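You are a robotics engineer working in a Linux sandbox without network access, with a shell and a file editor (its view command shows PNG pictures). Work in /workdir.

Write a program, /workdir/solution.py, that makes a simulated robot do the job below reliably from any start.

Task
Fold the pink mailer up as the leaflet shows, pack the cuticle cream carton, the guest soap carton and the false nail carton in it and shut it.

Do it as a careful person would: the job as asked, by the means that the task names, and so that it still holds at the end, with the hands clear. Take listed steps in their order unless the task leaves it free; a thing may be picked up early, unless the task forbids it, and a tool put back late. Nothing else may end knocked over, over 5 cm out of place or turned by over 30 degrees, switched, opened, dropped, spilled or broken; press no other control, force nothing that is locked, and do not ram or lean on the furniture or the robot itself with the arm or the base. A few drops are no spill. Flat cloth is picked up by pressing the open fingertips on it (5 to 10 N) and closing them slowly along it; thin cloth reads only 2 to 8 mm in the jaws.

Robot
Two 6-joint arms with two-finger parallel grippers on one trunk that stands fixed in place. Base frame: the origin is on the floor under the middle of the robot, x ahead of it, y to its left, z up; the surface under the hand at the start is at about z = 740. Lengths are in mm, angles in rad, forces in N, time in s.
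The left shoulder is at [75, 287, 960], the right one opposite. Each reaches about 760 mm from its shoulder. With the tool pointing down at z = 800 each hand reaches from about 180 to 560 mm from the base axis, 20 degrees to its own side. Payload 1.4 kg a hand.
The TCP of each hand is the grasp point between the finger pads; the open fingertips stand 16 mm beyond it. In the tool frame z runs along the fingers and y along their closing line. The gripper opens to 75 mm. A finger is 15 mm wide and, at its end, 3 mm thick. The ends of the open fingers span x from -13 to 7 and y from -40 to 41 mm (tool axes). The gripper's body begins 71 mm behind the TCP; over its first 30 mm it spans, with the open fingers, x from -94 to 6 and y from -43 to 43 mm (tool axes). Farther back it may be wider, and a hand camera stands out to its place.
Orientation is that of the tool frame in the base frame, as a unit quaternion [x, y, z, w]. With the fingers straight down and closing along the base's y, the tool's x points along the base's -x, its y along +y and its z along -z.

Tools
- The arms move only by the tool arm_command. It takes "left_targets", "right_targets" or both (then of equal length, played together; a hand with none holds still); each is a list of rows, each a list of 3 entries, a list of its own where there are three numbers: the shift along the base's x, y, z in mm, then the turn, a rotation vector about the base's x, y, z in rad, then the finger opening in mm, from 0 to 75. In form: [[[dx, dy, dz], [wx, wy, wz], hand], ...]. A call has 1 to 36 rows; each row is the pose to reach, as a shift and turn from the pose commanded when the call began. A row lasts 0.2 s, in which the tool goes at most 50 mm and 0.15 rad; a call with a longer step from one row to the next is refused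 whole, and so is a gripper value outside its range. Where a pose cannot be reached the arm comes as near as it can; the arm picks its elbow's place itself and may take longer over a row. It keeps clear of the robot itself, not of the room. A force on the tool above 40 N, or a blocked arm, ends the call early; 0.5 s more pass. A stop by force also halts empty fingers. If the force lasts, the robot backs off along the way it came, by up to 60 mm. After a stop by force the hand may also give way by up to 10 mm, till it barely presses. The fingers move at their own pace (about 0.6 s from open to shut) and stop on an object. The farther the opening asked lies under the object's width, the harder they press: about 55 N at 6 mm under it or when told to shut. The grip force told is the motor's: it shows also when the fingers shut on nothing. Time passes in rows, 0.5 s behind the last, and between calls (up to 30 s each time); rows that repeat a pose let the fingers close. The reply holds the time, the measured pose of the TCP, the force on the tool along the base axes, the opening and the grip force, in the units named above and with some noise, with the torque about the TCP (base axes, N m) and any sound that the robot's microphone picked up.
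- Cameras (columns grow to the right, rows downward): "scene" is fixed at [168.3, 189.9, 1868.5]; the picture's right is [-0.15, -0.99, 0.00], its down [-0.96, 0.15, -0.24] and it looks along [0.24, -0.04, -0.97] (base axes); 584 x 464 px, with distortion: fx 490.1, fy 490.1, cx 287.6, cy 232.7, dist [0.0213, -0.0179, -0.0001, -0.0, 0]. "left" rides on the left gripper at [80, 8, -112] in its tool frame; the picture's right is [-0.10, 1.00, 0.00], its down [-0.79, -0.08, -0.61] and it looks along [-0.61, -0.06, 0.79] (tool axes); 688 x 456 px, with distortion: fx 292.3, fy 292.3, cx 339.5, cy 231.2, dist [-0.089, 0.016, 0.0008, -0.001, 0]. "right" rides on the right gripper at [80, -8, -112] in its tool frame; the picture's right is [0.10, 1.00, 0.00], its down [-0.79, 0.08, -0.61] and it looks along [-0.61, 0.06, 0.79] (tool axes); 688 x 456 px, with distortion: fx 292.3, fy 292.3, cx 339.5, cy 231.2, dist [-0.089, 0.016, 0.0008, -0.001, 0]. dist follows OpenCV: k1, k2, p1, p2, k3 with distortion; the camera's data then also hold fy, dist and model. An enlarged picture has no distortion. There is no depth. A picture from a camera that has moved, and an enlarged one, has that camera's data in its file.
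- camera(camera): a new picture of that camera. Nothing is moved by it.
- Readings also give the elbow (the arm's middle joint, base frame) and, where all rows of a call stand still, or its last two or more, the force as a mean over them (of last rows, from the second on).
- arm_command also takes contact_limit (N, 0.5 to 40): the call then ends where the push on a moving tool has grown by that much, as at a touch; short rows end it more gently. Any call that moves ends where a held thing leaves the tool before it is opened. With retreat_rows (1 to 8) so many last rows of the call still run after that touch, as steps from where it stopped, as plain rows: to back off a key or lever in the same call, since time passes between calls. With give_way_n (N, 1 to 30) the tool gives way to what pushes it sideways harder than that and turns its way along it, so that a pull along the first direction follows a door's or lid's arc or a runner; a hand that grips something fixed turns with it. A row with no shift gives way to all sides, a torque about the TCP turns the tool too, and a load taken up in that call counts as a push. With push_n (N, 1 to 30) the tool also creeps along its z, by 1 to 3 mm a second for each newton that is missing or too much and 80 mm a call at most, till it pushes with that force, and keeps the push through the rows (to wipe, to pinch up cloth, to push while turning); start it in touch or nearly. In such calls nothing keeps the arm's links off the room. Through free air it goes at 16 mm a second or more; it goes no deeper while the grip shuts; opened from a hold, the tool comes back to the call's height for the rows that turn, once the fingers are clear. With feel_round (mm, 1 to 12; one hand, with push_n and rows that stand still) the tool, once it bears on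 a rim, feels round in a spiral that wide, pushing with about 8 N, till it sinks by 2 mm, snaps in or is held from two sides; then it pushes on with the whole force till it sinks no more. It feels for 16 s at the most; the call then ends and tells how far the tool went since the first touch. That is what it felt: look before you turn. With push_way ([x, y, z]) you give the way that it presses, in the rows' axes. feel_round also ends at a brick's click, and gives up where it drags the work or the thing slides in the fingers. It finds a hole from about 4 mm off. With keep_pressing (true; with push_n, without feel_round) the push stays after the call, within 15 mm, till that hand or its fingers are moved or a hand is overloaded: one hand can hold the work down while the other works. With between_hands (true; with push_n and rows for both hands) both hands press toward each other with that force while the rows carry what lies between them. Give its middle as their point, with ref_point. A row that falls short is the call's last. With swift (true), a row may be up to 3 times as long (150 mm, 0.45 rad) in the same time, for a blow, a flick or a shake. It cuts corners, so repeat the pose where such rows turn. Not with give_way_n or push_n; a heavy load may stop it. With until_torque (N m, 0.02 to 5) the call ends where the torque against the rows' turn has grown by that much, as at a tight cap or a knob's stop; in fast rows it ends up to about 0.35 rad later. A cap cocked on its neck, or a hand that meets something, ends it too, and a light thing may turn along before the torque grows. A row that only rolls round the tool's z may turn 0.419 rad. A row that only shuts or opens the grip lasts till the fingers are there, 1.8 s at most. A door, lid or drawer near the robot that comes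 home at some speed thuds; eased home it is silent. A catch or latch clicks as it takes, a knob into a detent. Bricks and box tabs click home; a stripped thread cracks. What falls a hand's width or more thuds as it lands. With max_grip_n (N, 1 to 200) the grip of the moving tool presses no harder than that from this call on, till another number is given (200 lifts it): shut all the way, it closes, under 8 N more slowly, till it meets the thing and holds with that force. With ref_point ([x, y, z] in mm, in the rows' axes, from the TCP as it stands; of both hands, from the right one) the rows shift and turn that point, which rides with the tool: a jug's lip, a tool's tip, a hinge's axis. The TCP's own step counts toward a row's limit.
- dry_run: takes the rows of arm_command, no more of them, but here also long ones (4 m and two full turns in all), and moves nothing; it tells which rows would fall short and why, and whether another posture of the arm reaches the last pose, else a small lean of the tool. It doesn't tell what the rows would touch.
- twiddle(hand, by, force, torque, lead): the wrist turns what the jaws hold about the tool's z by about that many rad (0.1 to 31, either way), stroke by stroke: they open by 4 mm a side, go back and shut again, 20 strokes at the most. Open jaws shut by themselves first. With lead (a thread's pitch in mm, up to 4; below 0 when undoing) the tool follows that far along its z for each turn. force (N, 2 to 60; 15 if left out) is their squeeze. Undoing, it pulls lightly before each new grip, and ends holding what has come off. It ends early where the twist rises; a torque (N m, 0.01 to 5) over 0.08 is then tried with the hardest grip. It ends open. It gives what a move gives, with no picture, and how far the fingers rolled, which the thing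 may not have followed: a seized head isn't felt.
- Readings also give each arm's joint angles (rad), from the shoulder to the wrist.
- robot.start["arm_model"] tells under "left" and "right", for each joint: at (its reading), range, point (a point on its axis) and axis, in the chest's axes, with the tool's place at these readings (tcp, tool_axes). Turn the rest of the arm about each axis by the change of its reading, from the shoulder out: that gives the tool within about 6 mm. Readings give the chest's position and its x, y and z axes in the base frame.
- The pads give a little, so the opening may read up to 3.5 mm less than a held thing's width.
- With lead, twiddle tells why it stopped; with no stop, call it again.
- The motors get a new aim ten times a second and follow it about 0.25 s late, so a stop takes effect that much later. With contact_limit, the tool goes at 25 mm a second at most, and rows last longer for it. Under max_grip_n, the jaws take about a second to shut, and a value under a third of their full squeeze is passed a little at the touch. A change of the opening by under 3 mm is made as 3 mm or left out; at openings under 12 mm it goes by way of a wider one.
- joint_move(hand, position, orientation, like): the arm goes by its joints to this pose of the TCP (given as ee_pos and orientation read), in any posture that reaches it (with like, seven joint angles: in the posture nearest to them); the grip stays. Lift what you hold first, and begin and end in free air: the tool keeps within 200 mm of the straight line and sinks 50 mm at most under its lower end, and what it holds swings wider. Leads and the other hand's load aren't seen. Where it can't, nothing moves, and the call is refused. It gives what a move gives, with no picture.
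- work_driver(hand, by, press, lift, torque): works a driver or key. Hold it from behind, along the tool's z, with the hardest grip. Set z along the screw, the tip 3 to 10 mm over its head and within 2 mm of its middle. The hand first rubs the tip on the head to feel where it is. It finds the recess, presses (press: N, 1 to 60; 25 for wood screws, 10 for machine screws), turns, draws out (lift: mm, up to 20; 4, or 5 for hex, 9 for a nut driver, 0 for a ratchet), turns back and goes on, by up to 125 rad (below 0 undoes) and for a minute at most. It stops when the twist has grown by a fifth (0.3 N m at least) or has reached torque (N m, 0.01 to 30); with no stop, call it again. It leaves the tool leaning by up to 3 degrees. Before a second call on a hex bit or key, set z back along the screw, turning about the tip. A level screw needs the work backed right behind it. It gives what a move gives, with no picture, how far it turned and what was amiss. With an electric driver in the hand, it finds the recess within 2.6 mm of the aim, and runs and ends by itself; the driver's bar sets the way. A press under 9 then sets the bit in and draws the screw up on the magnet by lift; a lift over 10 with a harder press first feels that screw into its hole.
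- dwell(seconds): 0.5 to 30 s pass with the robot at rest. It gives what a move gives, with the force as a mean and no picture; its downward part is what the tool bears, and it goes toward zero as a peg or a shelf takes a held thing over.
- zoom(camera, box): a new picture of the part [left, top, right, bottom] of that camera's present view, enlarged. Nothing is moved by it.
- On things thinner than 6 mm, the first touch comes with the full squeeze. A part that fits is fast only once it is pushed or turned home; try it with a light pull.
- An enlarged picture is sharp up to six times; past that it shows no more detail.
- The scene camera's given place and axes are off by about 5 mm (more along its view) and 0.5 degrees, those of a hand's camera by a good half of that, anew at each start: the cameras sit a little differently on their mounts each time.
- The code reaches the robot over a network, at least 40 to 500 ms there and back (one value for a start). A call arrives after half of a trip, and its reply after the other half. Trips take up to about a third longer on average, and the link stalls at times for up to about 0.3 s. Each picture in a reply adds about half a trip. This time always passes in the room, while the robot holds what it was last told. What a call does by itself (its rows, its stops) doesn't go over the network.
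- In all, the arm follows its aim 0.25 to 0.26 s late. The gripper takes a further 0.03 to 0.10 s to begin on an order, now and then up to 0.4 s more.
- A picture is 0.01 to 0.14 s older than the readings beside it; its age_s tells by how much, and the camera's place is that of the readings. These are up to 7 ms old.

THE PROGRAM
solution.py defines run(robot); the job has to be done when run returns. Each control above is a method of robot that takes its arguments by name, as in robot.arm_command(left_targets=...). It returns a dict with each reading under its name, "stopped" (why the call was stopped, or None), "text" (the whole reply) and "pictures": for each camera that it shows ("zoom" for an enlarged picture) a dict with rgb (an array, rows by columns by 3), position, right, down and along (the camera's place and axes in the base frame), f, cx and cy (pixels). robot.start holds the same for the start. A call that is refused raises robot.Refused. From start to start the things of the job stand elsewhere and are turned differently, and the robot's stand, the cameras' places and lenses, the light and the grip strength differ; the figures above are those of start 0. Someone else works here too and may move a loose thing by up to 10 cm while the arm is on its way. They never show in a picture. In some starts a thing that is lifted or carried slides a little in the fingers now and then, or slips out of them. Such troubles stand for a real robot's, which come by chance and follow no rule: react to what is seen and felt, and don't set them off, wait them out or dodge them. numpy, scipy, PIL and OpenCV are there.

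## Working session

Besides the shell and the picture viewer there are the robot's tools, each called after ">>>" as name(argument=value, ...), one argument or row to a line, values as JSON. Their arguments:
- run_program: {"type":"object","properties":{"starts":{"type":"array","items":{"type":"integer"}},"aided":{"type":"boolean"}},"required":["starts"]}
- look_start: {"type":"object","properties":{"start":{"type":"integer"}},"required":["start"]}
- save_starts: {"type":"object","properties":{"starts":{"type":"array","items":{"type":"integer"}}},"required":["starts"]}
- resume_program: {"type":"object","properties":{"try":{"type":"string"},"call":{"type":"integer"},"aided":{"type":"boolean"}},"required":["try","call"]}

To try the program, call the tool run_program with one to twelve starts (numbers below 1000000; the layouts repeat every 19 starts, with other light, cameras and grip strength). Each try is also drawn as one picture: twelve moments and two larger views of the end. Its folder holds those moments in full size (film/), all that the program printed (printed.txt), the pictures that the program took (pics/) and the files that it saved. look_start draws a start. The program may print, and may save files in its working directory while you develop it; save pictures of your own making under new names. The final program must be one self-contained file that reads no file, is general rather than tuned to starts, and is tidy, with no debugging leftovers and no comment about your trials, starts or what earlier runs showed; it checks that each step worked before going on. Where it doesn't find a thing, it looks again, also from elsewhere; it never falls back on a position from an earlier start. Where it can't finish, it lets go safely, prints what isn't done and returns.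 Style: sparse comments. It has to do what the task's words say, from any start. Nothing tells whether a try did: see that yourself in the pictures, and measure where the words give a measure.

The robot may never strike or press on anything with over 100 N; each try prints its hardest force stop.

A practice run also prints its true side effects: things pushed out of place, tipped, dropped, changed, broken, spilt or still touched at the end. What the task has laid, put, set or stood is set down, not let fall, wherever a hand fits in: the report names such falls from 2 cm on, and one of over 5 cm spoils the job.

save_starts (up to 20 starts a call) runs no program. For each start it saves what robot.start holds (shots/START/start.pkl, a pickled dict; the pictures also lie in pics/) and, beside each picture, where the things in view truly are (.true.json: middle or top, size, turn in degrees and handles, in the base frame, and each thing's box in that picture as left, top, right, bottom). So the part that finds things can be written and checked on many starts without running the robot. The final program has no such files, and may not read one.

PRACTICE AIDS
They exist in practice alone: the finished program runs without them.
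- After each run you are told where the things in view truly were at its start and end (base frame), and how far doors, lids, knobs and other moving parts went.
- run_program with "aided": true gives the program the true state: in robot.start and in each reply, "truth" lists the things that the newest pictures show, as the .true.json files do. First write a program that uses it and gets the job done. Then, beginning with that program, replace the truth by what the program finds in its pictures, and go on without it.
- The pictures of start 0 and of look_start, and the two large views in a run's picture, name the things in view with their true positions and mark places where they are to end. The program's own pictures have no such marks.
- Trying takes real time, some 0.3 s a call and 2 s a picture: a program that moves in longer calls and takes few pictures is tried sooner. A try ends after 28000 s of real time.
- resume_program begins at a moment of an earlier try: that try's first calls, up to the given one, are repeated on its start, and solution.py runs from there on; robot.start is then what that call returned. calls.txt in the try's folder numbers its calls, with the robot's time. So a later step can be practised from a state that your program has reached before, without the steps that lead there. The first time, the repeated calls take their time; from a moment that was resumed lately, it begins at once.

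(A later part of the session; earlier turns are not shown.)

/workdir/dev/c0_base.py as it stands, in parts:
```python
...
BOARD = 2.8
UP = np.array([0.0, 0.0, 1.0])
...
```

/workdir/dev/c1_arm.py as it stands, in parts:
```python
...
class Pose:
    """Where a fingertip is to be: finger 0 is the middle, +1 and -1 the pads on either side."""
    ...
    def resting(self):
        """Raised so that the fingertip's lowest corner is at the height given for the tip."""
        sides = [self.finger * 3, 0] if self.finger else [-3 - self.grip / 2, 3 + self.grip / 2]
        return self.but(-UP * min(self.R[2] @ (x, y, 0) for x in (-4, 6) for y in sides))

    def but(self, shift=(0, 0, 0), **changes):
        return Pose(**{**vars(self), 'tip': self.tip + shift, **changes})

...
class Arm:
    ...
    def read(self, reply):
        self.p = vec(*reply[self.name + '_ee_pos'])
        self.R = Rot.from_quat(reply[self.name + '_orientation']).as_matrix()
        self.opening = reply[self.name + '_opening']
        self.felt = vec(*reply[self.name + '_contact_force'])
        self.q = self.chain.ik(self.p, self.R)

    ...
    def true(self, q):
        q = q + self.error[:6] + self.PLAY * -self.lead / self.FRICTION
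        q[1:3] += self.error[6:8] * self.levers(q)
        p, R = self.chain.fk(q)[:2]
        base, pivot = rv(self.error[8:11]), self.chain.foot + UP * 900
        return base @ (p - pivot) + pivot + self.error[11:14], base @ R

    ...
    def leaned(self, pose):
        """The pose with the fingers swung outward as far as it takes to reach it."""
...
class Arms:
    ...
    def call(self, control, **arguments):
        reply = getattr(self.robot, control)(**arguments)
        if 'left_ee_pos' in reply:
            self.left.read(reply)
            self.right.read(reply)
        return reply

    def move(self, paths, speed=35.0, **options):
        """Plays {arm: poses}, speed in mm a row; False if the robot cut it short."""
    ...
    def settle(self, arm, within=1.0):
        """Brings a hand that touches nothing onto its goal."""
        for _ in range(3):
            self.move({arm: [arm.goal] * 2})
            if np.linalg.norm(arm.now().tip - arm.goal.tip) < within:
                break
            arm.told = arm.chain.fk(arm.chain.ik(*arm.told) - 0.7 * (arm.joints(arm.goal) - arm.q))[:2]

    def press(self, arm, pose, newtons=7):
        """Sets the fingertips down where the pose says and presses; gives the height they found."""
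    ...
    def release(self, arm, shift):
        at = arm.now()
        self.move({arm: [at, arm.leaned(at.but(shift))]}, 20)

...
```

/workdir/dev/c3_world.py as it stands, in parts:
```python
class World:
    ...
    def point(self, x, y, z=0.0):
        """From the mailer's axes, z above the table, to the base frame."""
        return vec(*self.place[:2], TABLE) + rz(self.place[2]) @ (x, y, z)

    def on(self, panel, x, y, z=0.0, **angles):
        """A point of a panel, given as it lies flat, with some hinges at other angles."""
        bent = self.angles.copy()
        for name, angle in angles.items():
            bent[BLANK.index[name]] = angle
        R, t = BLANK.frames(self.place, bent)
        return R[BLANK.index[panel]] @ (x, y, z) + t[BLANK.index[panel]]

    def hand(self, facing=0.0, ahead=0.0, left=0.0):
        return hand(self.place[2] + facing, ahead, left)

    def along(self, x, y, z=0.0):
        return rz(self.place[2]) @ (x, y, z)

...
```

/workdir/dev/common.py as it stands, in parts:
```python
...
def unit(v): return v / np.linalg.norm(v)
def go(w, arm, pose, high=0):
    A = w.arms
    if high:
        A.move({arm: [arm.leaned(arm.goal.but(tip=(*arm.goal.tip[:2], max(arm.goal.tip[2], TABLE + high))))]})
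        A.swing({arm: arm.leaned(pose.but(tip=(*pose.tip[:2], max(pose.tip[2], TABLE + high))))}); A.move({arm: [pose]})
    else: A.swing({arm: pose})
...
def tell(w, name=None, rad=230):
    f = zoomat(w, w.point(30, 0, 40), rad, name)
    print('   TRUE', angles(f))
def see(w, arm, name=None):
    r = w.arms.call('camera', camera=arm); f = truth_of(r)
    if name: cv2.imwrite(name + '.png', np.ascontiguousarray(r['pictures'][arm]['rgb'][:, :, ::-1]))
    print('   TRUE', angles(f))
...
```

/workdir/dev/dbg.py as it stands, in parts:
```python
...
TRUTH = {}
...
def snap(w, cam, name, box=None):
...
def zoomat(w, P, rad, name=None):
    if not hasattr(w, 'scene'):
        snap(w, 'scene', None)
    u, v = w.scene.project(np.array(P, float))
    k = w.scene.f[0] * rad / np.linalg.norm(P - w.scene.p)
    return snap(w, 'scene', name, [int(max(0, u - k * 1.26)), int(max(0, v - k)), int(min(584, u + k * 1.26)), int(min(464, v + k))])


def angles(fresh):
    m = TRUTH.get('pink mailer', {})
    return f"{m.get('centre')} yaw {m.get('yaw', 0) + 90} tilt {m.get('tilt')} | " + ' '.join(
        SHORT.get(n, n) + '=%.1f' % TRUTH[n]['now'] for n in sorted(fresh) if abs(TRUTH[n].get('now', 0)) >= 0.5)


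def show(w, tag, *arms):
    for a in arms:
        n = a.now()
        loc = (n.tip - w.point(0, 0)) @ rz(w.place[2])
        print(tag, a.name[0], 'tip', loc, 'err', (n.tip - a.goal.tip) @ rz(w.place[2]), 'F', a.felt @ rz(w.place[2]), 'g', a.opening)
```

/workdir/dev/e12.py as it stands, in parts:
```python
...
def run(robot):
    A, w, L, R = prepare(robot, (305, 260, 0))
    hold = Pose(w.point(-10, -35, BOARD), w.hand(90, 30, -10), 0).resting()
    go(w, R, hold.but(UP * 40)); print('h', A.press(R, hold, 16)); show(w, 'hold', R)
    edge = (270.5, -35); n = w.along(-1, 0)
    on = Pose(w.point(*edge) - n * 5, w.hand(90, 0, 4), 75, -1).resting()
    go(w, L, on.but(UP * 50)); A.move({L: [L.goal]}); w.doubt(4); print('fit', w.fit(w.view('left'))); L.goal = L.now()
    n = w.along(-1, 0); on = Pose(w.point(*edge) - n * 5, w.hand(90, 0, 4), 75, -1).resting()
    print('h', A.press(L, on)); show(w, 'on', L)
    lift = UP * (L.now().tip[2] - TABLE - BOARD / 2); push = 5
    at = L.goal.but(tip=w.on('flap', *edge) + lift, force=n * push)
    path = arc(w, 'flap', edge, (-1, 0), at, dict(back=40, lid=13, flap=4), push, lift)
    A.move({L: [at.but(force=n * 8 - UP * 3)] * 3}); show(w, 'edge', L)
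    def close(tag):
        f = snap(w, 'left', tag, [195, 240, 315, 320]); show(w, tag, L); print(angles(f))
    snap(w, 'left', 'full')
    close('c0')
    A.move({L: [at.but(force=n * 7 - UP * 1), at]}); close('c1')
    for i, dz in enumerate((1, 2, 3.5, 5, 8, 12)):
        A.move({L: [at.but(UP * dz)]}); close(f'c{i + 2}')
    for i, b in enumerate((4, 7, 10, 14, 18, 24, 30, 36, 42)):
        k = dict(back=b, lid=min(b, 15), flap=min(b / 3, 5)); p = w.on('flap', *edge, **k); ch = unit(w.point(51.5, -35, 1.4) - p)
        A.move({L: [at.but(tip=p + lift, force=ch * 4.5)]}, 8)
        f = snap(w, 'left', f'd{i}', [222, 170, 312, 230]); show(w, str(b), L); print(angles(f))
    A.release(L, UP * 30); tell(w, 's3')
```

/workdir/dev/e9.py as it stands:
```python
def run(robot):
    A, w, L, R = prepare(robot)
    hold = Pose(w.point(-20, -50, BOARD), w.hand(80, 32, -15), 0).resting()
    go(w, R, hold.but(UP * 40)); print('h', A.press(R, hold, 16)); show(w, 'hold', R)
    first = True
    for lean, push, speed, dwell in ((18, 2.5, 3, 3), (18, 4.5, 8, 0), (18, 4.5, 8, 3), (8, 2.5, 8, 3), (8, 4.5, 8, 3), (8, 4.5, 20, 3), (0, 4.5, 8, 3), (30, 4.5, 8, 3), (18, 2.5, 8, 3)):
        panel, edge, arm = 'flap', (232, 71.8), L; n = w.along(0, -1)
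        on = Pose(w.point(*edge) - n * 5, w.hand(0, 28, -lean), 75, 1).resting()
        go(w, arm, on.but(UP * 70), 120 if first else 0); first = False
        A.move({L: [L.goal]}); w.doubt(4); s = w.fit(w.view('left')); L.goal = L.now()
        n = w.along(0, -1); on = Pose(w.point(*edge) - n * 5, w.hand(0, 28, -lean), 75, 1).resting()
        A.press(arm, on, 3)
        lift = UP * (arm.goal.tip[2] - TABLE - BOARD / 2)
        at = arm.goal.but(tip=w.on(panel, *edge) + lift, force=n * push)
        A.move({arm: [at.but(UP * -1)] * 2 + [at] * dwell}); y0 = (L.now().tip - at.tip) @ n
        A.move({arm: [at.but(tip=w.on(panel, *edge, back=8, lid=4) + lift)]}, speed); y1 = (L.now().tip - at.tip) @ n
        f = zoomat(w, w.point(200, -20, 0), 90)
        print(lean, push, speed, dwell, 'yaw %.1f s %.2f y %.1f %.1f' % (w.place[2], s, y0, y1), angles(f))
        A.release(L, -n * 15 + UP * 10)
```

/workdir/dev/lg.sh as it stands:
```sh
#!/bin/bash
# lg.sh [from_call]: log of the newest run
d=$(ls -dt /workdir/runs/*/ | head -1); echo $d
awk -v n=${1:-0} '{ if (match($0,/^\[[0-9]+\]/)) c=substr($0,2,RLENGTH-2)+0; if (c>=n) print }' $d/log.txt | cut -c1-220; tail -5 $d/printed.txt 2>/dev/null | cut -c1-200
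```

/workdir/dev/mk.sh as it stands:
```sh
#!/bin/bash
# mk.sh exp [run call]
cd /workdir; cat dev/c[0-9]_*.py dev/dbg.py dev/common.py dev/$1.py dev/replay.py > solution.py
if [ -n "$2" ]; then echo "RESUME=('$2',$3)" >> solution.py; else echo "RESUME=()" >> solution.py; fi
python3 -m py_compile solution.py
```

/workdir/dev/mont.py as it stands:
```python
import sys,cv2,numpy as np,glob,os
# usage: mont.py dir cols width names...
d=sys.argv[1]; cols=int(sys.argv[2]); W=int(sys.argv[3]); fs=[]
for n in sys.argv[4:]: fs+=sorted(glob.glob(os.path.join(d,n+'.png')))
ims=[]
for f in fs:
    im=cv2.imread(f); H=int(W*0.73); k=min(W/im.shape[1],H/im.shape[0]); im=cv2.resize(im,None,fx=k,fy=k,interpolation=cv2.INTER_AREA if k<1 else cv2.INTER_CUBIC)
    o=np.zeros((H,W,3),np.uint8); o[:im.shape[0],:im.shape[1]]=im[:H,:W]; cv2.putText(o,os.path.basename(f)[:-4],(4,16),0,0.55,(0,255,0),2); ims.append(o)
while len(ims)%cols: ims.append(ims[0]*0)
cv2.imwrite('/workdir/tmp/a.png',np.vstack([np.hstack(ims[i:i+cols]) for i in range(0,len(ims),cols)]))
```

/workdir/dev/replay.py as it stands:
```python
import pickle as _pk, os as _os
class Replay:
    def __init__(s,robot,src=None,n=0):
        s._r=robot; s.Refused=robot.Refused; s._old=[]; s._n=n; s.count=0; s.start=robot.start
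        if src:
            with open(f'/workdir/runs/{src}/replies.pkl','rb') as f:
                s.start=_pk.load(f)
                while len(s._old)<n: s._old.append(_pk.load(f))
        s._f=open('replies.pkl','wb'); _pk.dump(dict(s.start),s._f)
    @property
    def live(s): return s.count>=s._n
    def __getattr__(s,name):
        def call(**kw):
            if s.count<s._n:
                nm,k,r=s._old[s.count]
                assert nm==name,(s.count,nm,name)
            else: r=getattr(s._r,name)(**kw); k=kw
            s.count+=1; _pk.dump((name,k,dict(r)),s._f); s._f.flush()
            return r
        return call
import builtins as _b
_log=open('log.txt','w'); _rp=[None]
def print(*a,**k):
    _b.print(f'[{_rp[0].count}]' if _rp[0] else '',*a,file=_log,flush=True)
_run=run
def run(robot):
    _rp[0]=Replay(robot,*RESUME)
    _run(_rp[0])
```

```bash
cd /workdir && dev/lg.sh 115; python3 dev/mont.py $(ls -dt runs/*/ | head -1) 5 300 'd?' s3
```

```text
/workdir/runs/025_start0/
[116] 4 l tip [267.4 -33.1  28.9] err [-1.2  1.9  2. ] F [ 9.  -0.5 -1.2] g 74.9
[116] [306.0, 257.0, 741.0] yaw -2.0 tilt 0 | back=4.5 lid=4.5 flap=1.0
[118] 7 l tip [264.7 -33.7  47.9] err [-0.1  1.3  0.8] F [ 5.5  0.5 -1.2] g 74.9
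[118] [306.0, 257.0, 741.0] yaw -2.0 tilt 0 | back=7.1 lid=7.2 flap=2.3
[120] 10 l tip [258.9 -33.7  67.9] err [-0.1  1.3  1.2] F [ 4.4  0.8 -2.4] g 74.9
[120] [306.0, 257.0, 741.0] yaw -2.0 tilt 0 | back=10.0 lid=10.2 flap=3.6
[122] 14 l tip [248.3 -33.7  93.1] err [0.2 1.3 1.3] F [ 8.7 -0.   0.1] g 74.9
[122] [306.0, 257.0, 741.0] yaw -2.0 tilt 0 | back=14.2 lid=13.9 flap=5.3
[124] 18 l tip [223.  -32.9 106.2] err [-16.4   2.1  -1.6] F [ 5.3 -0.3  0.4] g 74.9
[124] [306.0, 257.0, 741.0] yaw -2.0 tilt 0 | back=0.9 lid=-1.5 flap=0.7
[126] 24 l tip [211.1 -33.8 126.7] err [-15.9   1.2  -0.2] F [ 6.5 -0.9 -0.7] g 74.9
[126] [306.0, 258.0, 741.0] yaw -2.0 tilt 0 | back=0.9 lid=-1.5 flap=0.7
[128] 30 l tip [197.9 -33.3 144.4] err [-14.9   1.7  -0.1] F [ 5.4 -0.4 -0.1] g 74.9
[128] [306.0, 258.0, 741.0] yaw -2.0 tilt 0 | back=0.9 lid=-1.5
[130] 36 l tip [183.3 -32.7 160.1] err [-13.5   2.3  -0.5] F [ 4.7  0.7 -0.3] g 74.9
[130] [306.0, 258.0, 741.0] yaw -2.0 tilt 0 | back=0.9 lid=-1.5
[132] 42 l tip [165.  -33.5 174.5] err [-14.1   1.5  -0.4] F [4.6 0.4 0.3] g 74.9
[132] [306.0, 258.0, 741.0] yaw -2.0 tilt 0 | back=0.9
[135]    TRUE [307.0, 258.0, 741.0] yaw -2.0 tilt 0 | back=0.9
```

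View /workdir/tmp/a.png

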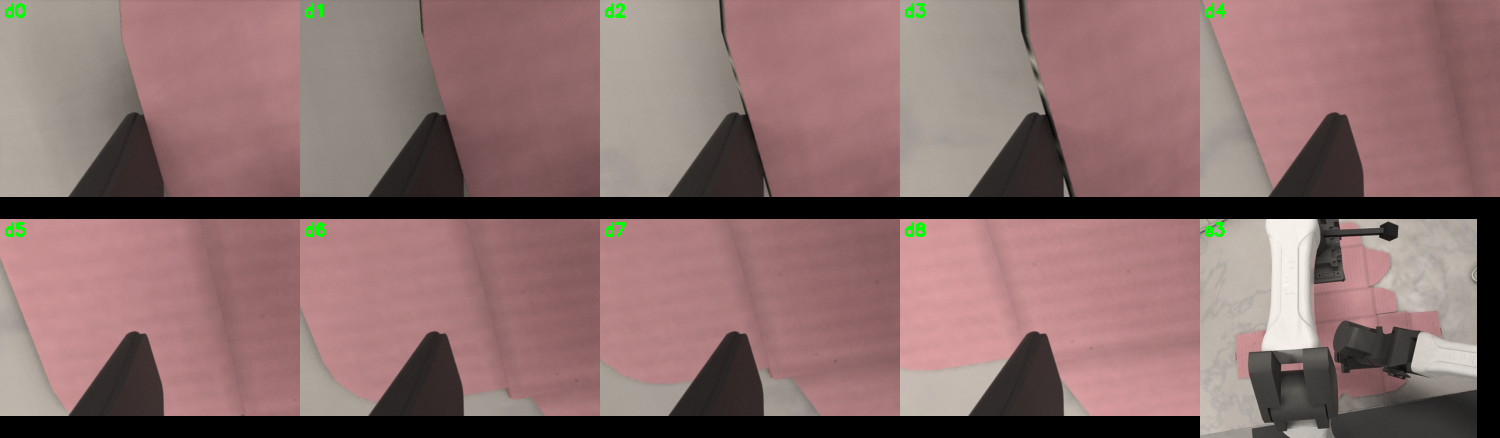

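```bash
cd /workdir && python3 - <<'E'
s=open('dev/e10.py').read()
a=s.index("    A.move({L: [at.but(force=n * 7")
s=s[:a]+'''    path = [at.but(force=n * 7 - UP * 1), at] + [at.but(UP * dz) for dz in (1, 2.5, 5, 9)]
    for b in (4, 7, 10, 14, 18, 24, 30, 36):
        k = dict(back=b, lid=min(b, 17), flap=min(b / 3, 6)); p = w.on('flap', *edge, **k); ch = unit(w.point(51.5, -35, 1.4) - p)
        path.append(at.but(tip=p + lift, force=ch * 5))
    A.move({L: path}, 10); show(w, 'high', L); print(angles(snap(w, 'left', 's1', [222, 170, 312, 230])))
    A.release(L, UP * 30); tell(w, 's3'); see(w, 'left', 's2')
'''
open('dev/e12.py','w').write(s)
E
dev/mk.sh e12 023_start0 98
```

```text
(no output)
```

>>> resume_program(
  try="023_start0",
  call=98,
  aided=true,
)

```text
start 0: the program ran to its end; ended at 173 s after 6 calls; force stops 0; side effects: gift is still touched; picture: runs/026_start0/film.png
truly, at the start (base frame, mm): pink mailer middle [381.0, 204.0, 741.0], turned -89.0 degrees; cuticle cream carton middle [433.0, -132.0, 753.0], turned 134.0 degrees; pink mailer top [385.0, 204.0, 743.0], turned -89.0 degrees; guest soap carton middle [389.0, -173.0, 752.0], turned 134.0 degrees; false nail carton middle [344.0, -216.0, 752.0], turned 134.0 degrees; gift tray middle [389.0, -173.0, 746.0], turned 134.0 degrees; pink mailer right front ear middle [301.0, 95.0, 741.0], turned to -0.0 degrees (shut 90.0, open 0.0); pink mailer right inner wall middle [384.0, 15.0, 741.0], turned to -0.0 degrees (shut 90.0, open 0.0); pink mailer front wall middle [299.0, 202.0, 741.0], turned to 0.0 degrees (shut 90.0, open 0.0); pink mailer right outer wall middle [383.0, 84.0, 741.0], turned to -0.0 degrees (shut 90.0, open 0.0); pink mailer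 right wall top middle [383.0, 49.0, 741.0], turned to -0.0 degrees (shut 90.0, open 0.0); pink mailer right back ear middle [464.0, 97.0, 741.0], turned to 0.0 degrees (shut 90.0, open 0.0); pink mailer left front ear middle [298.0, 310.0, 741.0], turned to -0.0 degrees (shut 90.0, open 0.0); pink mailer back wall middle [464.0, 205.0, 741.0], turned to -0.0 degrees (shut 90.0, open 0.0); pink mailer left outer wall middle [379.0, 324.0, 741.0], turned to -0.0 degrees (shut 90.0, open 0.0); pink mailer left wall top middle [379.0, 358.0, 741.0], turned to -0.0 degrees (shut 90.0, open 0.0)
truly, at the end (base frame, mm): pink mailer middle [306.0, 257.0, 741.0], turned -92.0 degrees; cuticle cream carton middle [433.0, -132.0, 753.0], turned 134.0 degrees; pink mailer top [310.0, 257.0, 743.0], turned -92.0 degrees; guest soap carton middle [389.0, -173.0, 752.0], turned 134.0 degrees; false nail carton middle [344.0, -216.0, 752.0], turned 134.0 degrees; pink mailer right outer wall middle [302.0, 137.0, 742.0], turned to 0.1 degrees (shut 90.0, open 0.0); pink mailer front wall middle [224.0, 260.0, 742.0], turned to 0.0 degrees (shut 90.0, open 0.0); pink mailer right front ear middle [221.0, 153.0, 742.0], turned to 0.0 degrees (shut 90.0, open 0.0); pink mailer right wall top middle [301.0, 103.0, 742.0], turned to -0.0 degrees (shut 90.0, open 0.0); pink mailer right back ear middle [384.0, 147.0, 742.0], turned to 0.0 degrees (shut 90.0, open 0.0); pink mailer back wall middle [390.0, 254.0, 741.0], turned to -0.0 degrees (shut 90.0, open 0.0); pink mailer right inner wall middle [300.0, 69.0, 742.0], turned to -0.0 degrees (shut 90.0, open 0.0); pink mailer left front ear middle [229.0, 368.0, 742.0], turned to 0.0 degrees (shut 90.0, open 0.0); pink mailer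 left outer wall middle [311.0, 377.0, 742.0], turned to 0.0 degrees (shut 90.0, open 0.0); pink mailer right lid wing middle [467.0, 151.0, 742.0], turned to -0.0 degrees (shut 90.0, open 0.0); pink mailer left back ear middle [392.0, 362.0, 742.0], turned to 0.0 degrees (shut 90.0, open 0.0)
truly, parts that move: pink mailer right front ear turns from 90 (shut) to 0 (open) degrees: -0 at the start, -0 to -0 on the way, 0 at the end; pink mailer right inner wall turns from 90 (shut) to 0 (open) degrees: -0 at the start, -0 to -0 on the way, -0 at the end; pink mailer front wall turns from 90 (shut) to 0 (open) degrees: 0 at the start, 0 to 0 on the way, 0 at the end; pink mailer right outer wall turns from 90 (shut) to 0 (open) degrees: -0 at the start, -0 to 0.1 on the way, 0.1 at the end; pink mailer right wall top turns from 90 (shut) to 0 (open) degrees: -0 at the start, -0 to -0 on the way, -0 at the end; pink mailer right back ear turns from 90 (shut) to 0 (open) degrees: 0 at the start, 0 to 0 on the way, 0 at the end; pink mailer left front ear turns from 90 (shut) to 0 (open) degrees: -0 at the start, -0 to -0 on the way, 0 at the end; pink mailer back wall turns from 90 (shut) to 0 (open) degrees: -0 at the start, -0 to -0 on the way, -0 at the end
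```

```bash
cd /workdir && dev/lg.sh 99
```

```text
/workdir/runs/026_start0/
[99] high l tip [175.5 -33.9 164.3] err [-16.    1.1  -0. ] F [ 4.8 -0.   0.4] g 74.9
[100] [306.0, 257.0, 741.0] yaw -2.0 tilt 0 | lid=1.0
[103]    TRUE [306.0, 257.0, 741.0] yaw -2.0 tilt 0 | 
[104]    TRUE [306.0, 257.0, 741.0] yaw -2.0 tilt 0 | 
```

```bash
cd /workdir && python3 - <<'E'
s=open('dev/e10.py').read()
a=s.index("    A.move({L: [at.but(force=n * 7")
s=s[:a]+'''    first = True
    for N, bs in ((4.5, [10] * 30), (3, range(6, 40, 2)), (4.5, range(10, 40, 2)), (6, range(12, 40, 2)), (8, range(12, 40, 2))):
        if not first:
            go(w, L, on.but(UP * 30)); A.press(L, on); A.move({L: [at.but(force=n * 8 - UP * 3)] * 3})
        first = False
        path = [at.but(force=n * 7 - UP * 1)] + [at.but(UP * dz, force=n * N) for dz in (0, 1, 2.5, 5, 9)]
        def pose(b):
            k = dict(back=b, lid=min(b, 17), flap=min(b / 3, 6)); p = w.on('flap', *edge, **k); ch = unit(w.point(51.5, -35, 1.4) - p)
            return at.but(tip=p + lift, force=ch * N)
        A.move({L: path + [pose(b) for b in range(4, bs[0], 2)]}, 10); last = ''
        for i, b in enumerate(bs):
            A.move({L: [pose(b)] * (5 if len(bs) == 30 else 1)}, 10)
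            f = angles(snap(w, 'left', None, [222, 170, 312, 230]))
            if TRUTH['lid']['now'] < 3: break
            last = f
        print(N, 'ended at', i, b, last)
        if TRUTH['lid']['now'] >= 3 and len(bs) != 30: break
        A.release(L, UP * 10 - n * 10)
    A.release(L, UP * 30); tell(w, 's3')
'''
open('dev/e12.py','w').write(s)
E
dev/mk.sh e12 023_start0 98
```

```text
(no output)
```

>>> resume_program(
  try="023_start0",
  call=98,
  aided=true,
)

```text
start 0: the program ran to its end; ended at 273 s after 107 calls; force stops 0; side effects: gift is still touched; picture: runs/027_start0/film.png
truly, at the start (base frame, mm): pink mailer middle [381.0, 204.0, 741.0], turned -89.0 degrees; cuticle cream carton middle [433.0, -132.0, 753.0], turned 134.0 degrees; pink mailer top [385.0, 204.0, 743.0], turned -89.0 degrees; guest soap carton middle [389.0, -173.0, 752.0], turned 134.0 degrees; false nail carton middle [344.0, -216.0, 752.0], turned 134.0 degrees; gift tray middle [389.0, -173.0, 746.0], turned 134.0 degrees; pink mailer right front ear middle [301.0, 95.0, 741.0], turned to -0.0 degrees (shut 90.0, open 0.0); pink mailer right inner wall middle [384.0, 15.0, 741.0], turned to -0.0 degrees (shut 90.0, open 0.0); pink mailer front wall middle [299.0, 202.0, 741.0], turned to 0.0 degrees (shut 90.0, open 0.0); pink mailer right outer wall middle [383.0, 84.0, 741.0], turned to -0.0 degrees (shut 90.0, open 0.0); pink mailer right wall top middle [383.0, 49.0, 741.0], turned to -0.0 degrees (shut 90.0, open 0.0); pink mailer right back ear middle [464.0, 97.0, 741.0], turned to 0.0 degrees (shut 90.0, open 0.0); pink mailer left front ear middle [298.0, 310.0, 741.0], turned to -0.0 degrees (shut 90.0, open 0.0);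 pink mailer back wall middle [464.0, 205.0, 741.0], turned to -0.0 degrees (shut 90.0, open 0.0); pink mailer left outer wall middle [379.0, 324.0, 741.0], turned to -0.0 degrees (shut 90.0, open 0.0); pink mailer left wall top middle [379.0, 358.0, 741.0], turned to -0.0 degrees (shut 90.0, open 0.0)
truly, at the end (base frame, mm): pink mailer middle [306.0, 258.0, 741.0], turned -92.0 degrees; cuticle cream carton middle [433.0, -132.0, 753.0], turned 134.0 degrees; pink mailer top [310.0, 258.0, 743.0], turned -92.0 degrees; guest soap carton middle [389.0, -173.0, 752.0], turned 134.0 degrees; false nail carton middle [344.0, -216.0, 752.0], turned 134.0 degrees; pink mailer right outer wall middle [302.0, 138.0, 742.0], turned to 0.0 degrees (shut 90.0, open 0.0); pink mailer front wall middle [224.0, 262.0, 742.0], turned to 0.0 degrees (shut 90.0, open 0.0); pink mailer right front ear middle [221.0, 154.0, 742.0], turned to 0.0 degrees (shut 90.0, open 0.0); pink mailer right wall top middle [301.0, 104.0, 742.0], turned to -0.0 degrees (shut 90.0, open 0.0); pink mailer right back ear middle [383.0, 148.0, 748.0], turned to 0.0 degrees (shut 90.0, open 0.0); pink mailer back wall middle [389.0, 255.0, 748.0], turned to 12.2 degrees (shut 90.0, open 0.0); pink mailer right inner wall middle [299.0, 70.0, 742.0], turned to -0.0 degrees (shut 90.0, open 0.0); pink mailer left front ear middle [229.0, 369.0, 742.0], turned to 0.0 degrees (shut 90.0, open 0.0); pink mailer left outer wall middle [311.0, 378.0, 741.0], turned to 0.0 degrees (shut 90.0, open 0.0); pink mailer right lid wing middle [465.0, 152.0, 764.0], turned to 0.0 degrees (shut 90.0, open 0.0); pink mailer lid middle [469.0, 252.0, 764.0], turned to -1.7 degrees (shut 90.0, open 0.0)
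truly, parts that move: pink mailer right front ear turns from 90 (shut) to 0 (open) degrees: -0 at the start, -0 to -0 on the way, 0 at the end; pink mailer right inner wall turns from 90 (shut) to 0 (open) degrees: -0 at the start, -0 to -0 on the way, -0 at the end; pink mailer front wall turns from 90 (shut) to 0 (open) degrees: 0 at the start, 0 to 0 on the way, 0 at the end; pink mailer right outer wall turns from 90 (shut) to 0 (open) degrees: -0 at the start, -0 to -0 on the way, 0 at the end; pink mailer right wall top turns from 90 (shut) to 0 (open) degrees: -0 at the start, -0 to -0 on the way, -0 at the end; pink mailer right back ear turns from 90 (shut) to 0 (open) degrees: 0 at the start, 0 to 0 on the way, 0 at the end; pink mailer left front ear turns from 90 (shut) to 0 (open) degrees: -0 at the start, -0 to -0 on the way, 0 at the end; pink mailer back wall turns from 90 (shut) to 0 (open) degrees: -0 at the start, -0 to 41.2 on the way, 12.2 at the end
```

```bash
cd /workdir && dev/lg.sh 99
```

```text
/workdir/runs/027_start0/
[159] 4.5 ended at 29 10 [306.0, 258.0, 741.0] yaw -2.0 tilt 0 | back=10.6 lid=10.5 flap=3.9
[202] 3 ended at 16 38 [306.0, 258.0, 741.0] yaw -2.0 tilt 0 | back=41.2 lid=14.0 flap=5.7
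[205]    TRUE [306.0, 258.0, 741.0] yaw -2.0 tilt 0 | back=12.2 lid=-1.7
```

```bash
cd /workdir
cat >> dev/e12.py <<'E'
    A.release(R, UP * 40)
    hold = Pose(w.point(15, -190, BOARD), w.hand(90, 20, 0), 0).resting()
    go(w, R, hold.but(UP * 40)); print('h', A.press(R, hold, 16)); show(w, 'hold', R)
    def behind(b, load, lam=4, Y=0):
        k = dict(back=b, lid=12 * load, flap=5 * load); p = w.on('flap', 270.5, Y, -1.4, **k); ch = unit(w.point(51.5, Y, 1.4) - p)
        a = np.radians(max(90 - lam, b + 17 * load)); u = w.along(np.cos(a), 0, np.sin(a))
        t = np.cross(ch, w.along(0, -1, 0)); t *= np.sign(t @ w.along(-np.sin(np.radians(b)), 0, np.cos(np.radians(b))))
        return Pose(p - u * 25, w.hand(90, 0, lam), 75, -1, load * (t * 1.8 + ch * np.interp(b, (30, 70), (1.5, 0))))
    p0 = behind(11, 0)
    go(w, L, L.leaned(p0.but(w.along(10, 0, 70)))); A.move({L: [p0.but(w.along(10, 0, 0))]}); A.settle(L)
    A.move({L: [p0.but(force=w.along(-2, 0, 0))] * 2}, 8); show(w, 'at', L)
    b0 = 11
    for top in (60, 90, 105, 115):
        path = [behind(b, min(1, (b - b0) / 17)) for b in np.arange(b0 + 3, top + 1, 3)]
        A.move({L: path}, 15); show(w, 'top', L); tell(w, f't{top}')
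        A.move({L: [behind(top - 24 * s, 1 - s) for s in (0.25, 0.5, 0.75, 1)]}, 15)
        A.move({L: [L.goal.but(w.along(12, 0, 0))]}); tell(w); b0 = TRUTH['back wall']['now']
E
dev/mk.sh e12 027_start0 205
```

```text
(no output)
```

>>> resume_program(
  try="027_start0",
  call=205,
  aided=true,
)

```text
start 0: the program ran to its end; ended at 347 s after 35 calls; force stops 0; side effects: gift right inner is still touched; picture: runs/028_start0/film.png
truly, at the start (base frame, mm): pink mailer middle [381.0, 204.0, 741.0], turned -89.0 degrees; cuticle cream carton middle [433.0, -132.0, 753.0], turned 134.0 degrees; pink mailer top [385.0, 204.0, 743.0], turned -89.0 degrees; guest soap carton middle [389.0, -173.0, 752.0], turned 134.0 degrees; false nail carton middle [344.0, -216.0, 752.0], turned 134.0 degrees; gift tray middle [389.0, -173.0, 746.0], turned 134.0 degrees; pink mailer right front ear middle [301.0, 95.0, 741.0], turned to -0.0 degrees (shut 90.0, open 0.0); pink mailer right inner wall middle [384.0, 15.0, 741.0], turned to -0.0 degrees (shut 90.0, open 0.0); pink mailer front wall middle [299.0, 202.0, 741.0], turned to 0.0 degrees (shut 90.0, open 0.0); pink mailer right outer wall middle [383.0, 84.0, 741.0], turned to -0.0 degrees (shut 90.0, open 0.0); pink mailer right wall top middle [383.0, 49.0, 741.0], turned to -0.0 degrees (shut 90.0, open 0.0); pink mailer right back ear middle [464.0, 97.0, 741.0], turned to 0.0 degrees (shut 90.0, open 0.0); pink mailer left front ear middle [298.0, 310.0, 741.0], turned to -0.0 degrees (shut 90.0, open 0.0); pink mailer back wall middle [464.0, 205.0, 741.0], turned to -0.0 degrees (shut 90.0, open 0.0); pink mailer left outer wall middle [379.0, 324.0, 741.0], turned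 to -0.0 degrees (shut 90.0, open 0.0); pink mailer left wall top middle [379.0, 358.0, 741.0], turned to -0.0 degrees (shut 90.0, open 0.0)
truly, at the end (base frame, mm): pink mailer middle [304.0, 258.0, 742.0], turned -91.0 degrees; cuticle cream carton middle [433.0, -132.0, 753.0], turned 134.0 degrees; pink mailer top [308.0, 258.0, 743.0], turned -91.0 degrees; guest soap carton middle [389.0, -173.0, 752.0], turned 134.0 degrees; false nail carton middle [344.0, -216.0, 752.0], turned 134.0 degrees; pink mailer right inner wall middle [299.0, 70.0, 741.0], turned to 0.2 degrees (shut 90.0, open 0.0); pink mailer right wall top middle [300.0, 104.0, 741.0], turned to -0.2 degrees (shut 90.0, open 0.0); pink mailer right outer wall middle [301.0, 139.0, 742.0], turned to -0.0 degrees (shut 90.0, open 0.0); pink mailer right back ear middle [381.0, 149.0, 752.0], turned to 0.0 degrees (shut 90.0, open 0.0); pink mailer right front ear middle [220.0, 153.0, 742.0], turned to 0.3 degrees (shut 90.0, open 0.0); pink mailer right lid wing middle [459.0, 154.0, 781.0], turned to 0.0 degrees (shut 90.0, open 0.0); pink mailer back wall middle [385.0, 256.0, 753.0], turned to 20.4 degrees (shut 90.0, open 0.0); pink mailer lid middle [461.0, 254.0, 781.0], turned to -0.2 degrees (shut 90.0, open 0.0); pink mailer front wall middle [221.0, 261.0, 742.0], turned to 0.0 degrees (shut 90.0, open 0.0); pink mailer left back ear middle [386.0, 364.0, 752.0], turned to 0.0 degrees (shut 90.0, open 0.0); pink mailer left lid wing middle [464.0, 354.0, 781.0], turned to -0.1 degrees (shut 90.0, open 0.0)
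truly, parts that move: pink mailer right front ear turns from 90 (shut) to 0 (open) degrees: -0 at the start, -0 to 0.3 on the way, 0.3 at the end; pink mailer right inner wall turns from 90 (shut) to 0 (open) degrees: -0 at the start, -0 to 0.2 on the way, 0.2 at the end; pink mailer front wall turns from 90 (shut) to 0 (open) degrees: 0 at the start, 0 to 0 on the way, 0 at the end; pink mailer right outer wall turns from 90 (shut) to 0 (open) degrees: -0 at the start, -0.1 to -0 on the way, -0 at the end; pink mailer right wall top turns from 90 (shut) to 0 (open) degrees: -0 at the start, -0.2 to -0 on the way, -0.2 at the end; pink mailer right back ear turns from 90 (shut) to 0 (open) degrees: 0 at the start, 0 to 0 on the way, 0 at the end; pink mailer left front ear turns from 90 (shut) to 0 (open) degrees: -0 at the start, -0 to -0 on the way, 0 at the end; pink mailer back wall turns from 90 (shut) to 0 (open) degrees: -0 at the start, -0 to 57.3 on the way, 20.4 at the end
```

```bash
cd /workdir && dev/lg.sh 206; python3 dev/mont.py $(ls -dt runs/*/ | head -1) 4 400 't*'
```

```text
/workdir/runs/028_start0/
[213] h -6.156590189316148
[213] hold r tip [  11.1 -194.8   -1.3] err [-3.9 -4.8 -1.9] F [-0.9 -2.7 27.6] g 0.0
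[218] at l tip [267.3   0.1  17.3] err [2.3 0.1 0.4] F [ 3.8 -1.1 -0.9] g 74.9
[219] top l tip [129.    1.6 179.4] err [-0.7  1.6  0.4] F [5.4 0.6 0.9] g 74.9
[220]    TRUE [304.0, 258.0, 742.0] yaw -2.0 tilt 0 | back=57.3 lid=13.5 flap=5.5
[223]    TRUE [304.0, 258.0, 742.0] yaw -1.0 tilt 0 | back=22.9 lid=0.6 flap=1.4
[224] top l tip [ 19.    1.2 192.8] err [-7.7  1.2  0.1] F [ 2.5 -0.2  1.4] g 74.9
[225]    TRUE [304.0, 258.0, 742.0] yaw -1.0 tilt 0 | back=21.8
[228]    TRUE [304.0, 258.0, 742.0] yaw -1.0 tilt 0 | back=21.8 flap=1.2
[230] top l tip [-35.8   1.2 175.5] err [-7.9  1.2 -1.8] F [ 2.3 -1.   0.9] g 74.9
[231]    TRUE [304.0, 258.0, 742.0] yaw -1.0 tilt 0 | back=20.9
[234]    TRUE [304.0, 258.0, 742.0] yaw -1.0 tilt 0 | back=20.9 flap=1.1
[236] top l tip [-58.9  -0.3 163.3] err [-7.1 -0.3 -1.1] F [ 2.2 -1.3  1.5] g 74.9
[237]    TRUE [304.0, 258.0, 742.0] yaw -1.0 tilt 0 | back=20.4
[240]    TRUE [304.0, 258.0, 742.0] yaw -1.0 tilt 0 | back=20.4
```

```bash
cd /workdir && python3 - <<'E'
s=open('dev/e12.py').read()
a=s.index("        A.move({L: path}, 15); show(w, 'top', L); tell(w, f't{top}')")
s=s[:a]+'''        A.move({L: path}, 15); break
    def st(tag):
        zoomat(w, w.point(100, 0, 100), 150); print(tag, ' '.join('%.1f' % TRUTH[k]['now'] for k in ('back wall', 'lid', 'tuck flap')))
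    st('top'); A.call('dwell', seconds=20); st('20s')
    for s in np.arange(0.2, 1.7, 0.2):
        A.move({L: [behind(60 - 24 * s, max(0, 1 - s / 1.4))]}, 15); st('down %.1f' % s)
        if TRUTH['lid']['now'] < 1.5: break
    b0 = TRUTH['back wall']['now']
    for b in np.arange(b0 + 5, 122, 10):
        A.move({L: [behind(b - 5, min(1, (b - 5 - b0) / 20)), behind(b, min(1, (b - b0) / 20))]}, 15); st('up %.0f' % b)
    tell(w, 't1'); top = b
    for s in np.arange(0.2, 2.5, 0.2):
        A.move({L: [behind(top - 24 * s, max(0, 1 - s / 1.6))]}, 15); st('down %.1f' % s)
        if TRUTH['lid']['now'] < 0.7: break
    A.move({L: [L.goal.but(w.along(12, 0, 0))]}); st('free'); A.call('dwell', seconds=30); st('30s'); tell(w, 't2')
'''
open('dev/e13.py','w').write(s)
E
dev/mk.sh e13 028_start0 219
```

```text
(no output)
```

>>> resume_program(
  try="028_start0",
  call=219,
  aided=true,
)

```text
start 0: the program ran to its end; ended at 406 s after 63 calls; force stops 0; side effects: gift right inner is still touched; picture: runs/029_start0/film.png
truly, at the start (base frame, mm): pink mailer middle [381.0, 204.0, 741.0], turned -89.0 degrees; cuticle cream carton middle [433.0, -132.0, 753.0], turned 134.0 degrees; pink mailer top [385.0, 204.0, 743.0], turned -89.0 degrees; guest soap carton middle [389.0, -173.0, 752.0], turned 134.0 degrees; false nail carton middle [344.0, -216.0, 752.0], turned 134.0 degrees; gift tray middle [389.0, -173.0, 746.0], turned 134.0 degrees; pink mailer right front ear middle [301.0, 95.0, 741.0], turned to -0.0 degrees (shut 90.0, open 0.0); pink mailer right inner wall middle [384.0, 15.0, 741.0], turned to -0.0 degrees (shut 90.0, open 0.0); pink mailer front wall middle [299.0, 202.0, 741.0], turned to 0.0 degrees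 (shut 90.0, open 0.0); pink mailer right outer wall middle [383.0, 84.0, 741.0], turned to -0.0 degrees (shut 90.0, open 0.0); pink mailer right wall top middle [383.0, 49.0, 741.0], turned to -0.0 degrees (shut 90.0, open 0.0); pink mailer right back ear middle [464.0, 97.0, 741.0], turned to 0.0 degrees (shut 90.0, open 0.0); pink mailer left front ear middle [298.0, 310.0, 741.0], turned to -0.0 degrees (shut 90.0, open 0.0); pink mailer back wall middle [464.0, 205.0, 741.0], turned to -0.0 degrees (shut 90.0, open 0.0); pink mailer left outer wall middle [379.0, 324.0, 741.0], turned to -0.0 degrees (shut 90.0, open 0.0); pink mailer left wall top middle [379.0, 358.0, 741.0], turned to -0.0 degrees (shut 90.0, open 0.0)
truly, at the end (base frame, mm): pink mailer middle [303.0, 259.0, 742.0], turned -91.0 degrees; cuticle cream carton middle [433.0, -132.0, 753.0], turned 134.0 degrees; pink mailer top [307.0, 258.0, 743.0], turned -91.0 degrees; guest soap carton middle [389.0, -173.0, 752.0], turned 134.0 degrees; false nail carton middle [344.0, -216.0, 752.0], turned 134.0 degrees; pink mailer tuck flap middle [448.0, 255.0, 908.0], turned to 1.4 degrees (shut 90.0, open 0.0); pink mailer right inner wall middle [299.0, 70.0, 741.0], turned to 0.2 degrees (shut 90.0, open 0.0); pink mailer right wall top middle [300.0, 104.0, 741.0], turned to -0.2 degrees (shut 90.0, open 0.0); pink mailer right outer wall middle [301.0, 139.0, 742.0], turned to -0.0 degrees (shut 90.0, open 0.0); pink mailer lid middle [411.0, 256.0, 840.0], turned to 1.1 degrees (shut 90.0, open 0.0); pink mailer right back ear middle [367.0, 149.0, 767.0], turned to 0.0 degrees (shut 90.0, open 0.0); pink mailer right lid wing middle [408.0, 156.0, 839.0], turned to 0.0 degrees (shut 90.0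, open 0.0); pink mailer right front ear middle [219.0, 153.0, 742.0], turned to 0.3 degrees (shut 90.0, open 0.0); pink mailer left lid wing middle [413.0, 356.0, 839.0], turned to -0.1 degrees (shut 90.0, open 0.0); pink mailer back wall middle [371.0, 257.0, 769.0], turned to 59.8 degrees (shut 90.0, open 0.0); pink mailer left back ear middle [373.0, 364.0, 767.0], turned to 0.0 degrees (shut 90.0, open 0.0)
truly, parts that move: pink mailer right front ear turns from 90 (shut) to 0 (open) degrees: -0 at the start, -0 to 0.3 on the way, 0.3 at the end; pink mailer right inner wall turns from 90 (shut) to 0 (open) degrees: -0 at the start, -0 to 0.3 on the way, 0.2 at the end; pink mailer front wall turns from 90 (shut) to 0 (open) degrees: 0 at the start, 0 to 0 on the way, 0 at the end; pink mailer right outer wall turns from 90 (shut) to 0 (open) degrees: -0 at the start, -0.4 to 0.3 on the way, -0 at the end; pink mailer right wall top turns from 90 (shut) to 0 (open) degrees: -0 at the start, -0.2 to -0 on the way, -0.2 at the end; pink mailer right back ear turns from 90 (shut) to 0 (open) degrees: 0 at the start, 0 to 0 on the way, 0 at the end; pink mailer left front ear turns from 90 (shut) to 0 (open) degrees: -0 at the start, -0 to -0 on the way, 0 at the end; pink mailer back wall turns from 90 (shut) to 0 (open) degrees: -0 at the start, -0 to 118.1 on the way, 59.8 at the end
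```

```bash
cd /workdir && dev/lg.sh 220; python3 dev/mont.py $(ls -dt runs/*/ | head -1) 2 500 't?'
```

```text
/workdir/runs/029_start0/
[220] top 58.7 12.0 5.5
[222] 20s 59.7 11.0 5.3
[224] down 0.2 57.0 7.9 4.0
[226] down 0.4 51.8 6.5 3.5
[228] down 0.6 46.6 5.2 3.1
[230] down 0.8 41.2 3.8 2.5
[232] down 1.0 36.1 2.5 2.0
[234] down 1.2 30.5 1.0 1.5
[236] up 36 34.9 1.2 1.4
[238] up 46 48.2 5.0 1.4
[240] up 56 59.2 7.8 2.2
[242] up 66 68.7 8.5 2.5
[244] up 76 78.2 8.5 2.5
[246] up 86 88.3 8.5 2.5
[248] up 96 98.2 8.5 2.4
[250] up 106 107.7 8.4 2.4
[252] up 116 118.1 8.4 2.4
[253]    TRUE [303.0, 259.0, 742.0] yaw -1.0 tilt 0 | back=118.1 lid=8.4 flap=2.4
[255] down 0.2 113.6 6.5 2.4
[257] down 0.4 107.7 5.9 2.4
[259] down 0.6 102.5 5.4 2.4
[261] down 0.8 96.6 4.8 2.4
[263] down 1.0 91.1 4.3 2.2
[265] down 1.2 85.2 3.7 2.1
[267] down 1.4 79.3 3.1 2.0
[269] down 1.6 74.3 2.6 1.9
[271] down 1.8 69.2 2.1 1.8
[273] down 2.0 64.9 1.6 1.6
[275] down 2.2 60.6 1.2 1.5
[277] down 2.4 59.8 1.1 1.5
[279] free 59.8 1.1 1.5
[281] 30s 59.8 1.1 1.4
[282]    TRUE [303.0, 259.0, 742.0] yaw -1.0 tilt 0 | back=59.8 lid=1.1 flap=1.4
```

```bash
cd /workdir
python3 - <<'E'
import json,glob
seen={}
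for f in glob.glob('/workdir/shots/0/pics/*.true.json')+glob.glob('/workdir/shots/*/pics/*scene.true.json'):
    for t in json.load(open(f))['things']:
        if 'moves' in t: seen.setdefault(t['name'],{k:v for k,v in t.items() if k not in('box','centre','axis','pivot','name','moves')})
for k,v in seen.items(): print(k,v)
E
cat >> dev/e13.py <<'E'
    def shut(b, r):
        k = dict(back=b, lid=7); p = w.on('lid', 51.5 + r, 0, -4.5, **k); a = np.radians(b + 7)
        return Pose(p, w.hand(90, 0, 5), 0, 0, w.along(-np.sin(a), 0, np.cos(a)) * 250 / r)
    p0 = shut(50, 195).but(force=(0, 0, 0)); A.move({L: [p0.but(grip=75, finger=-1)]}); A.move({L: [L.leaned(p0.but(w.along(45, 0, 0), grip=0))]})
    A.move({L: [shut(b, 190) for b in range(55, 121, 5)]}, 15); st('120')
    for top in (140, 160, 175):
        rr = lambda b: np.interp(b, (120, 150, 180), (190, 130, 112))
        A.move({L: [shut(b, rr(b)) for b in range(120, top + 1, 5)]}, 15); st('top %d' % top); show(w, 'top', L)
        if top == 175: tell(w, 't1')
        A.move({L: [shut(b, rr(b)) for b in range(top, 59, -5)]}, 20); st('back')
    tell(w, 't2')
E
dev/mk.sh e13 029_start0 282
```

```text
pink mailer right front ear {'handles': [[305.0, 78.0, 741.0]], 'now': -0.0, 'shut_open': [90.0, 0.0]}
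pink mailer right inner wall {'handles': [[384.0, -9.0, 741.0]], 'now': -0.0, 'shut_open': [90.0, 0.0]}
pink mailer front wall {'now': 0.0, 'shut_open': [90.0, 0.0]}
pink mailer right outer wall {'now': -0.0, 'shut_open': [90.0, 0.0]}
pink mailer right wall top {'now': -0.0, 'shut_open': [90.0, 0.0]}
pink mailer right back ear {'handles': [[461.0, 80.0, 741.0]], 'now': 0.0, 'shut_open': [90.0, 0.0]}
pink mailer left front ear {'handles': [[302.0, 327.0, 741.0]], 'now': -0.0, 'shut_open': [90.0, 0.0]}
pink mailer back wall {'now': -0.0, 'shut_open': [90.0, 0.0]}
pink mailer left outer wall {'now': -0.0, 'shut_open': [90.0, 0.0]}
pink mailer left wall top {'now': -0.0, 'shut_open': [90.0, 0.0]}
pink mailer lid {'now': -0.0, 'shut_open': [90.0, 0.0]}
pink mailer right lid wing {'handles': [[124.0, 370.0, 741.0]], 'now': 0.0, 'shut_open': [90.0, 0.0]}
pink mailer left lid wing {'handles': [[284.0, 183.0, 741.0]], 'now': 0.0, 'shut_open': [90.0, 0.0]}
pink mailer left back ear {'handles': [[358.0, 245.0, 741.0]], 'now': 0.0, 'shut_open': [90.0, 0.0]}
pink mailer tuck flap {'handles': [[137.0, 219.0, 741.0]], 'now': -0.0, 'shut_open': [90.0, 0.0]}
pink mailer left inner wall {'handles': [[273.0, 269.0, 741.0]], 'now': -0.0, 'shut_open': [90.0, 0.0]}
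```

>>> resume_program(
  try="029_start0",
  call=282,
  aided=true,
)

```text
start 0: the program ran to its end; ended at 448 s after 18 calls; force stops 2, the hardest at 55 N; side effects: gift flap is still touched; gift right inner is still touched; picture: runs/030_start0/film.png
truly, at the start (base frame, mm): pink mailer middle [381.0, 204.0, 741.0], turned -89.0 degrees; cuticle cream carton middle [433.0, -132.0, 753.0], turned 134.0 degrees; pink mailer top [385.0, 204.0, 743.0], turned -89.0 degrees; guest soap carton middle [389.0, -173.0, 752.0], turned 134.0 degrees; false nail carton middle [344.0, -216.0, 752.0], turned 134.0 degrees; gift tray middle [389.0, -173.0, 746.0], turned 134.0 degrees; pink mailer right front ear middle [301.0, 95.0, 741.0], turned to -0.0 degrees (shut 90.0, open 0.0); pink mailer right inner wall middle [384.0, 15.0, 741.0], turned to -0.0 degrees (shut 90.0, open 0.0); pink mailer front wall middle [299.0, 202.0, 741.0], turned to 0.0 degrees (shut 90.0, open 0.0); pink mailer right outer wall middle [383.0, 84.0, 741.0], turned to -0.0 degrees (shut 90.0, open 0.0); pink mailer right wall top middle [383.0, 49.0, 741.0], turned to -0.0 degrees (shut 90.0, open 0.0); pink mailer right back ear middle [464.0, 97.0, 741.0], turned to 0.0 degrees (shut 90.0, open 0.0); pink mailer left front ear middle [298.0, 310.0, 741.0], turned to -0.0 degrees (shut 90.0, open 0.0); pink mailer back wall middle [464.0, 205.0, 741.0], turned to -0.0 degrees (shut 90.0, open 0.0); pink mailer left outer wall middle [379.0, 324.0, 741.0], turned to -0.0 degrees (shut 90.0, open 0.0); pink mailer left wall top middle [379.0, 358.0, 741.0], turned to -0.0 degrees (shut 90.0, open 0.0)
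truly, at the end (base frame, mm): pink mailer middle [308.0, 260.0, 741.0], turned -92.0 degrees; cuticle cream carton middle [433.0, -132.0, 753.0], turned 134.0 degrees; pink mailer top [312.0, 260.0, 743.0], turned -92.0 degrees; guest soap carton middle [389.0, -173.0, 752.0], turned 134.0 degrees; false nail carton middle [344.0, -216.0, 752.0], turned 134.0 degrees; pink mailer right inner wall middle [300.0, 71.0, 741.0], turned to 0.1 degrees (shut 90.0, open 0.0); pink mailer tuck flap middle [227.0, 263.0, 772.0], turned to -122.5 degrees (shut 90.0, open 0.0); pink mailer lid middle [268.0, 261.0, 764.0], turned to 67.7 degrees (shut 90.0, open 0.0); pink mailer right wall top middle [302.0, 105.0, 742.0], turned to -0.1 degrees (shut 90.0, open 0.0); pink mailer front wall middle [225.0, 263.0, 741.0], turned to -0.0 degrees (shut 90.0, open 0.0); pink mailer right outer wall middle [303.0, 140.0, 742.0], turned to 0.0 degrees (shut 90.0, open 0.0); pink mailer right back ear middle [334.0, 151.0, 763.0], turned to -2.6 degrees (shut 90.0, open 0.0); pink mailer back wall middle [336.0, 259.0, 763.0], turned to 136.4 degrees (shut 90.0, open 0.0); pink mailer right lid wing middle [264.0, 161.0, 765.0], turned to 0.0 degrees (shut 90.0, open 0.0); pink mailer left lid wing middle [272.0, 361.0, 765.0], turned to -0.1 degrees (shut 90.0, open 0.0); pink mailer right front ear middle [222.0, 156.0, 742.0], turned to 1.0 degrees (shut 90.0, open 0.0)
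truly, parts that move: pink mailer right front ear turns from 90 (shut) to 0 (open) degrees: -0 at the start, -0 to 1 on the way, 1 at the end; pink mailer right inner wall turns from 90 (shut) to 0 (open) degrees: -0 at the start, -0 to 6.2 on the way, 0.1 at the end; pink mailer front wall turns from 90 (shut) to 0 (open) degrees: 0 at the start, 0 to 0 on the way, -0 at the end; pink mailer right outer wall turns from 90 (shut) to 0 (open) degrees: -0 at the start, -11.8 to 0.5 on the way, 0 at the end; pink mailer right wall top turns from 90 (shut) to 0 (open) degrees: -0 at the start, -0.2 to 4 on the way, -0.1 at the end; pink mailer right back ear turns from 90 (shut) to 0 (open) degrees: 0 at the start, -5.9 to 0 on the way, -2.6 at the end; pink mailer left front ear turns from 90 (shut) to 0 (open) degrees: -0 at the start, -0 to -0 on the way, -0 at the end; pink mailer back wall turns from 90 (shut) to 0 (open) degrees: -0 at the start, -0 to 139 on the way, 136.4 at the end
```

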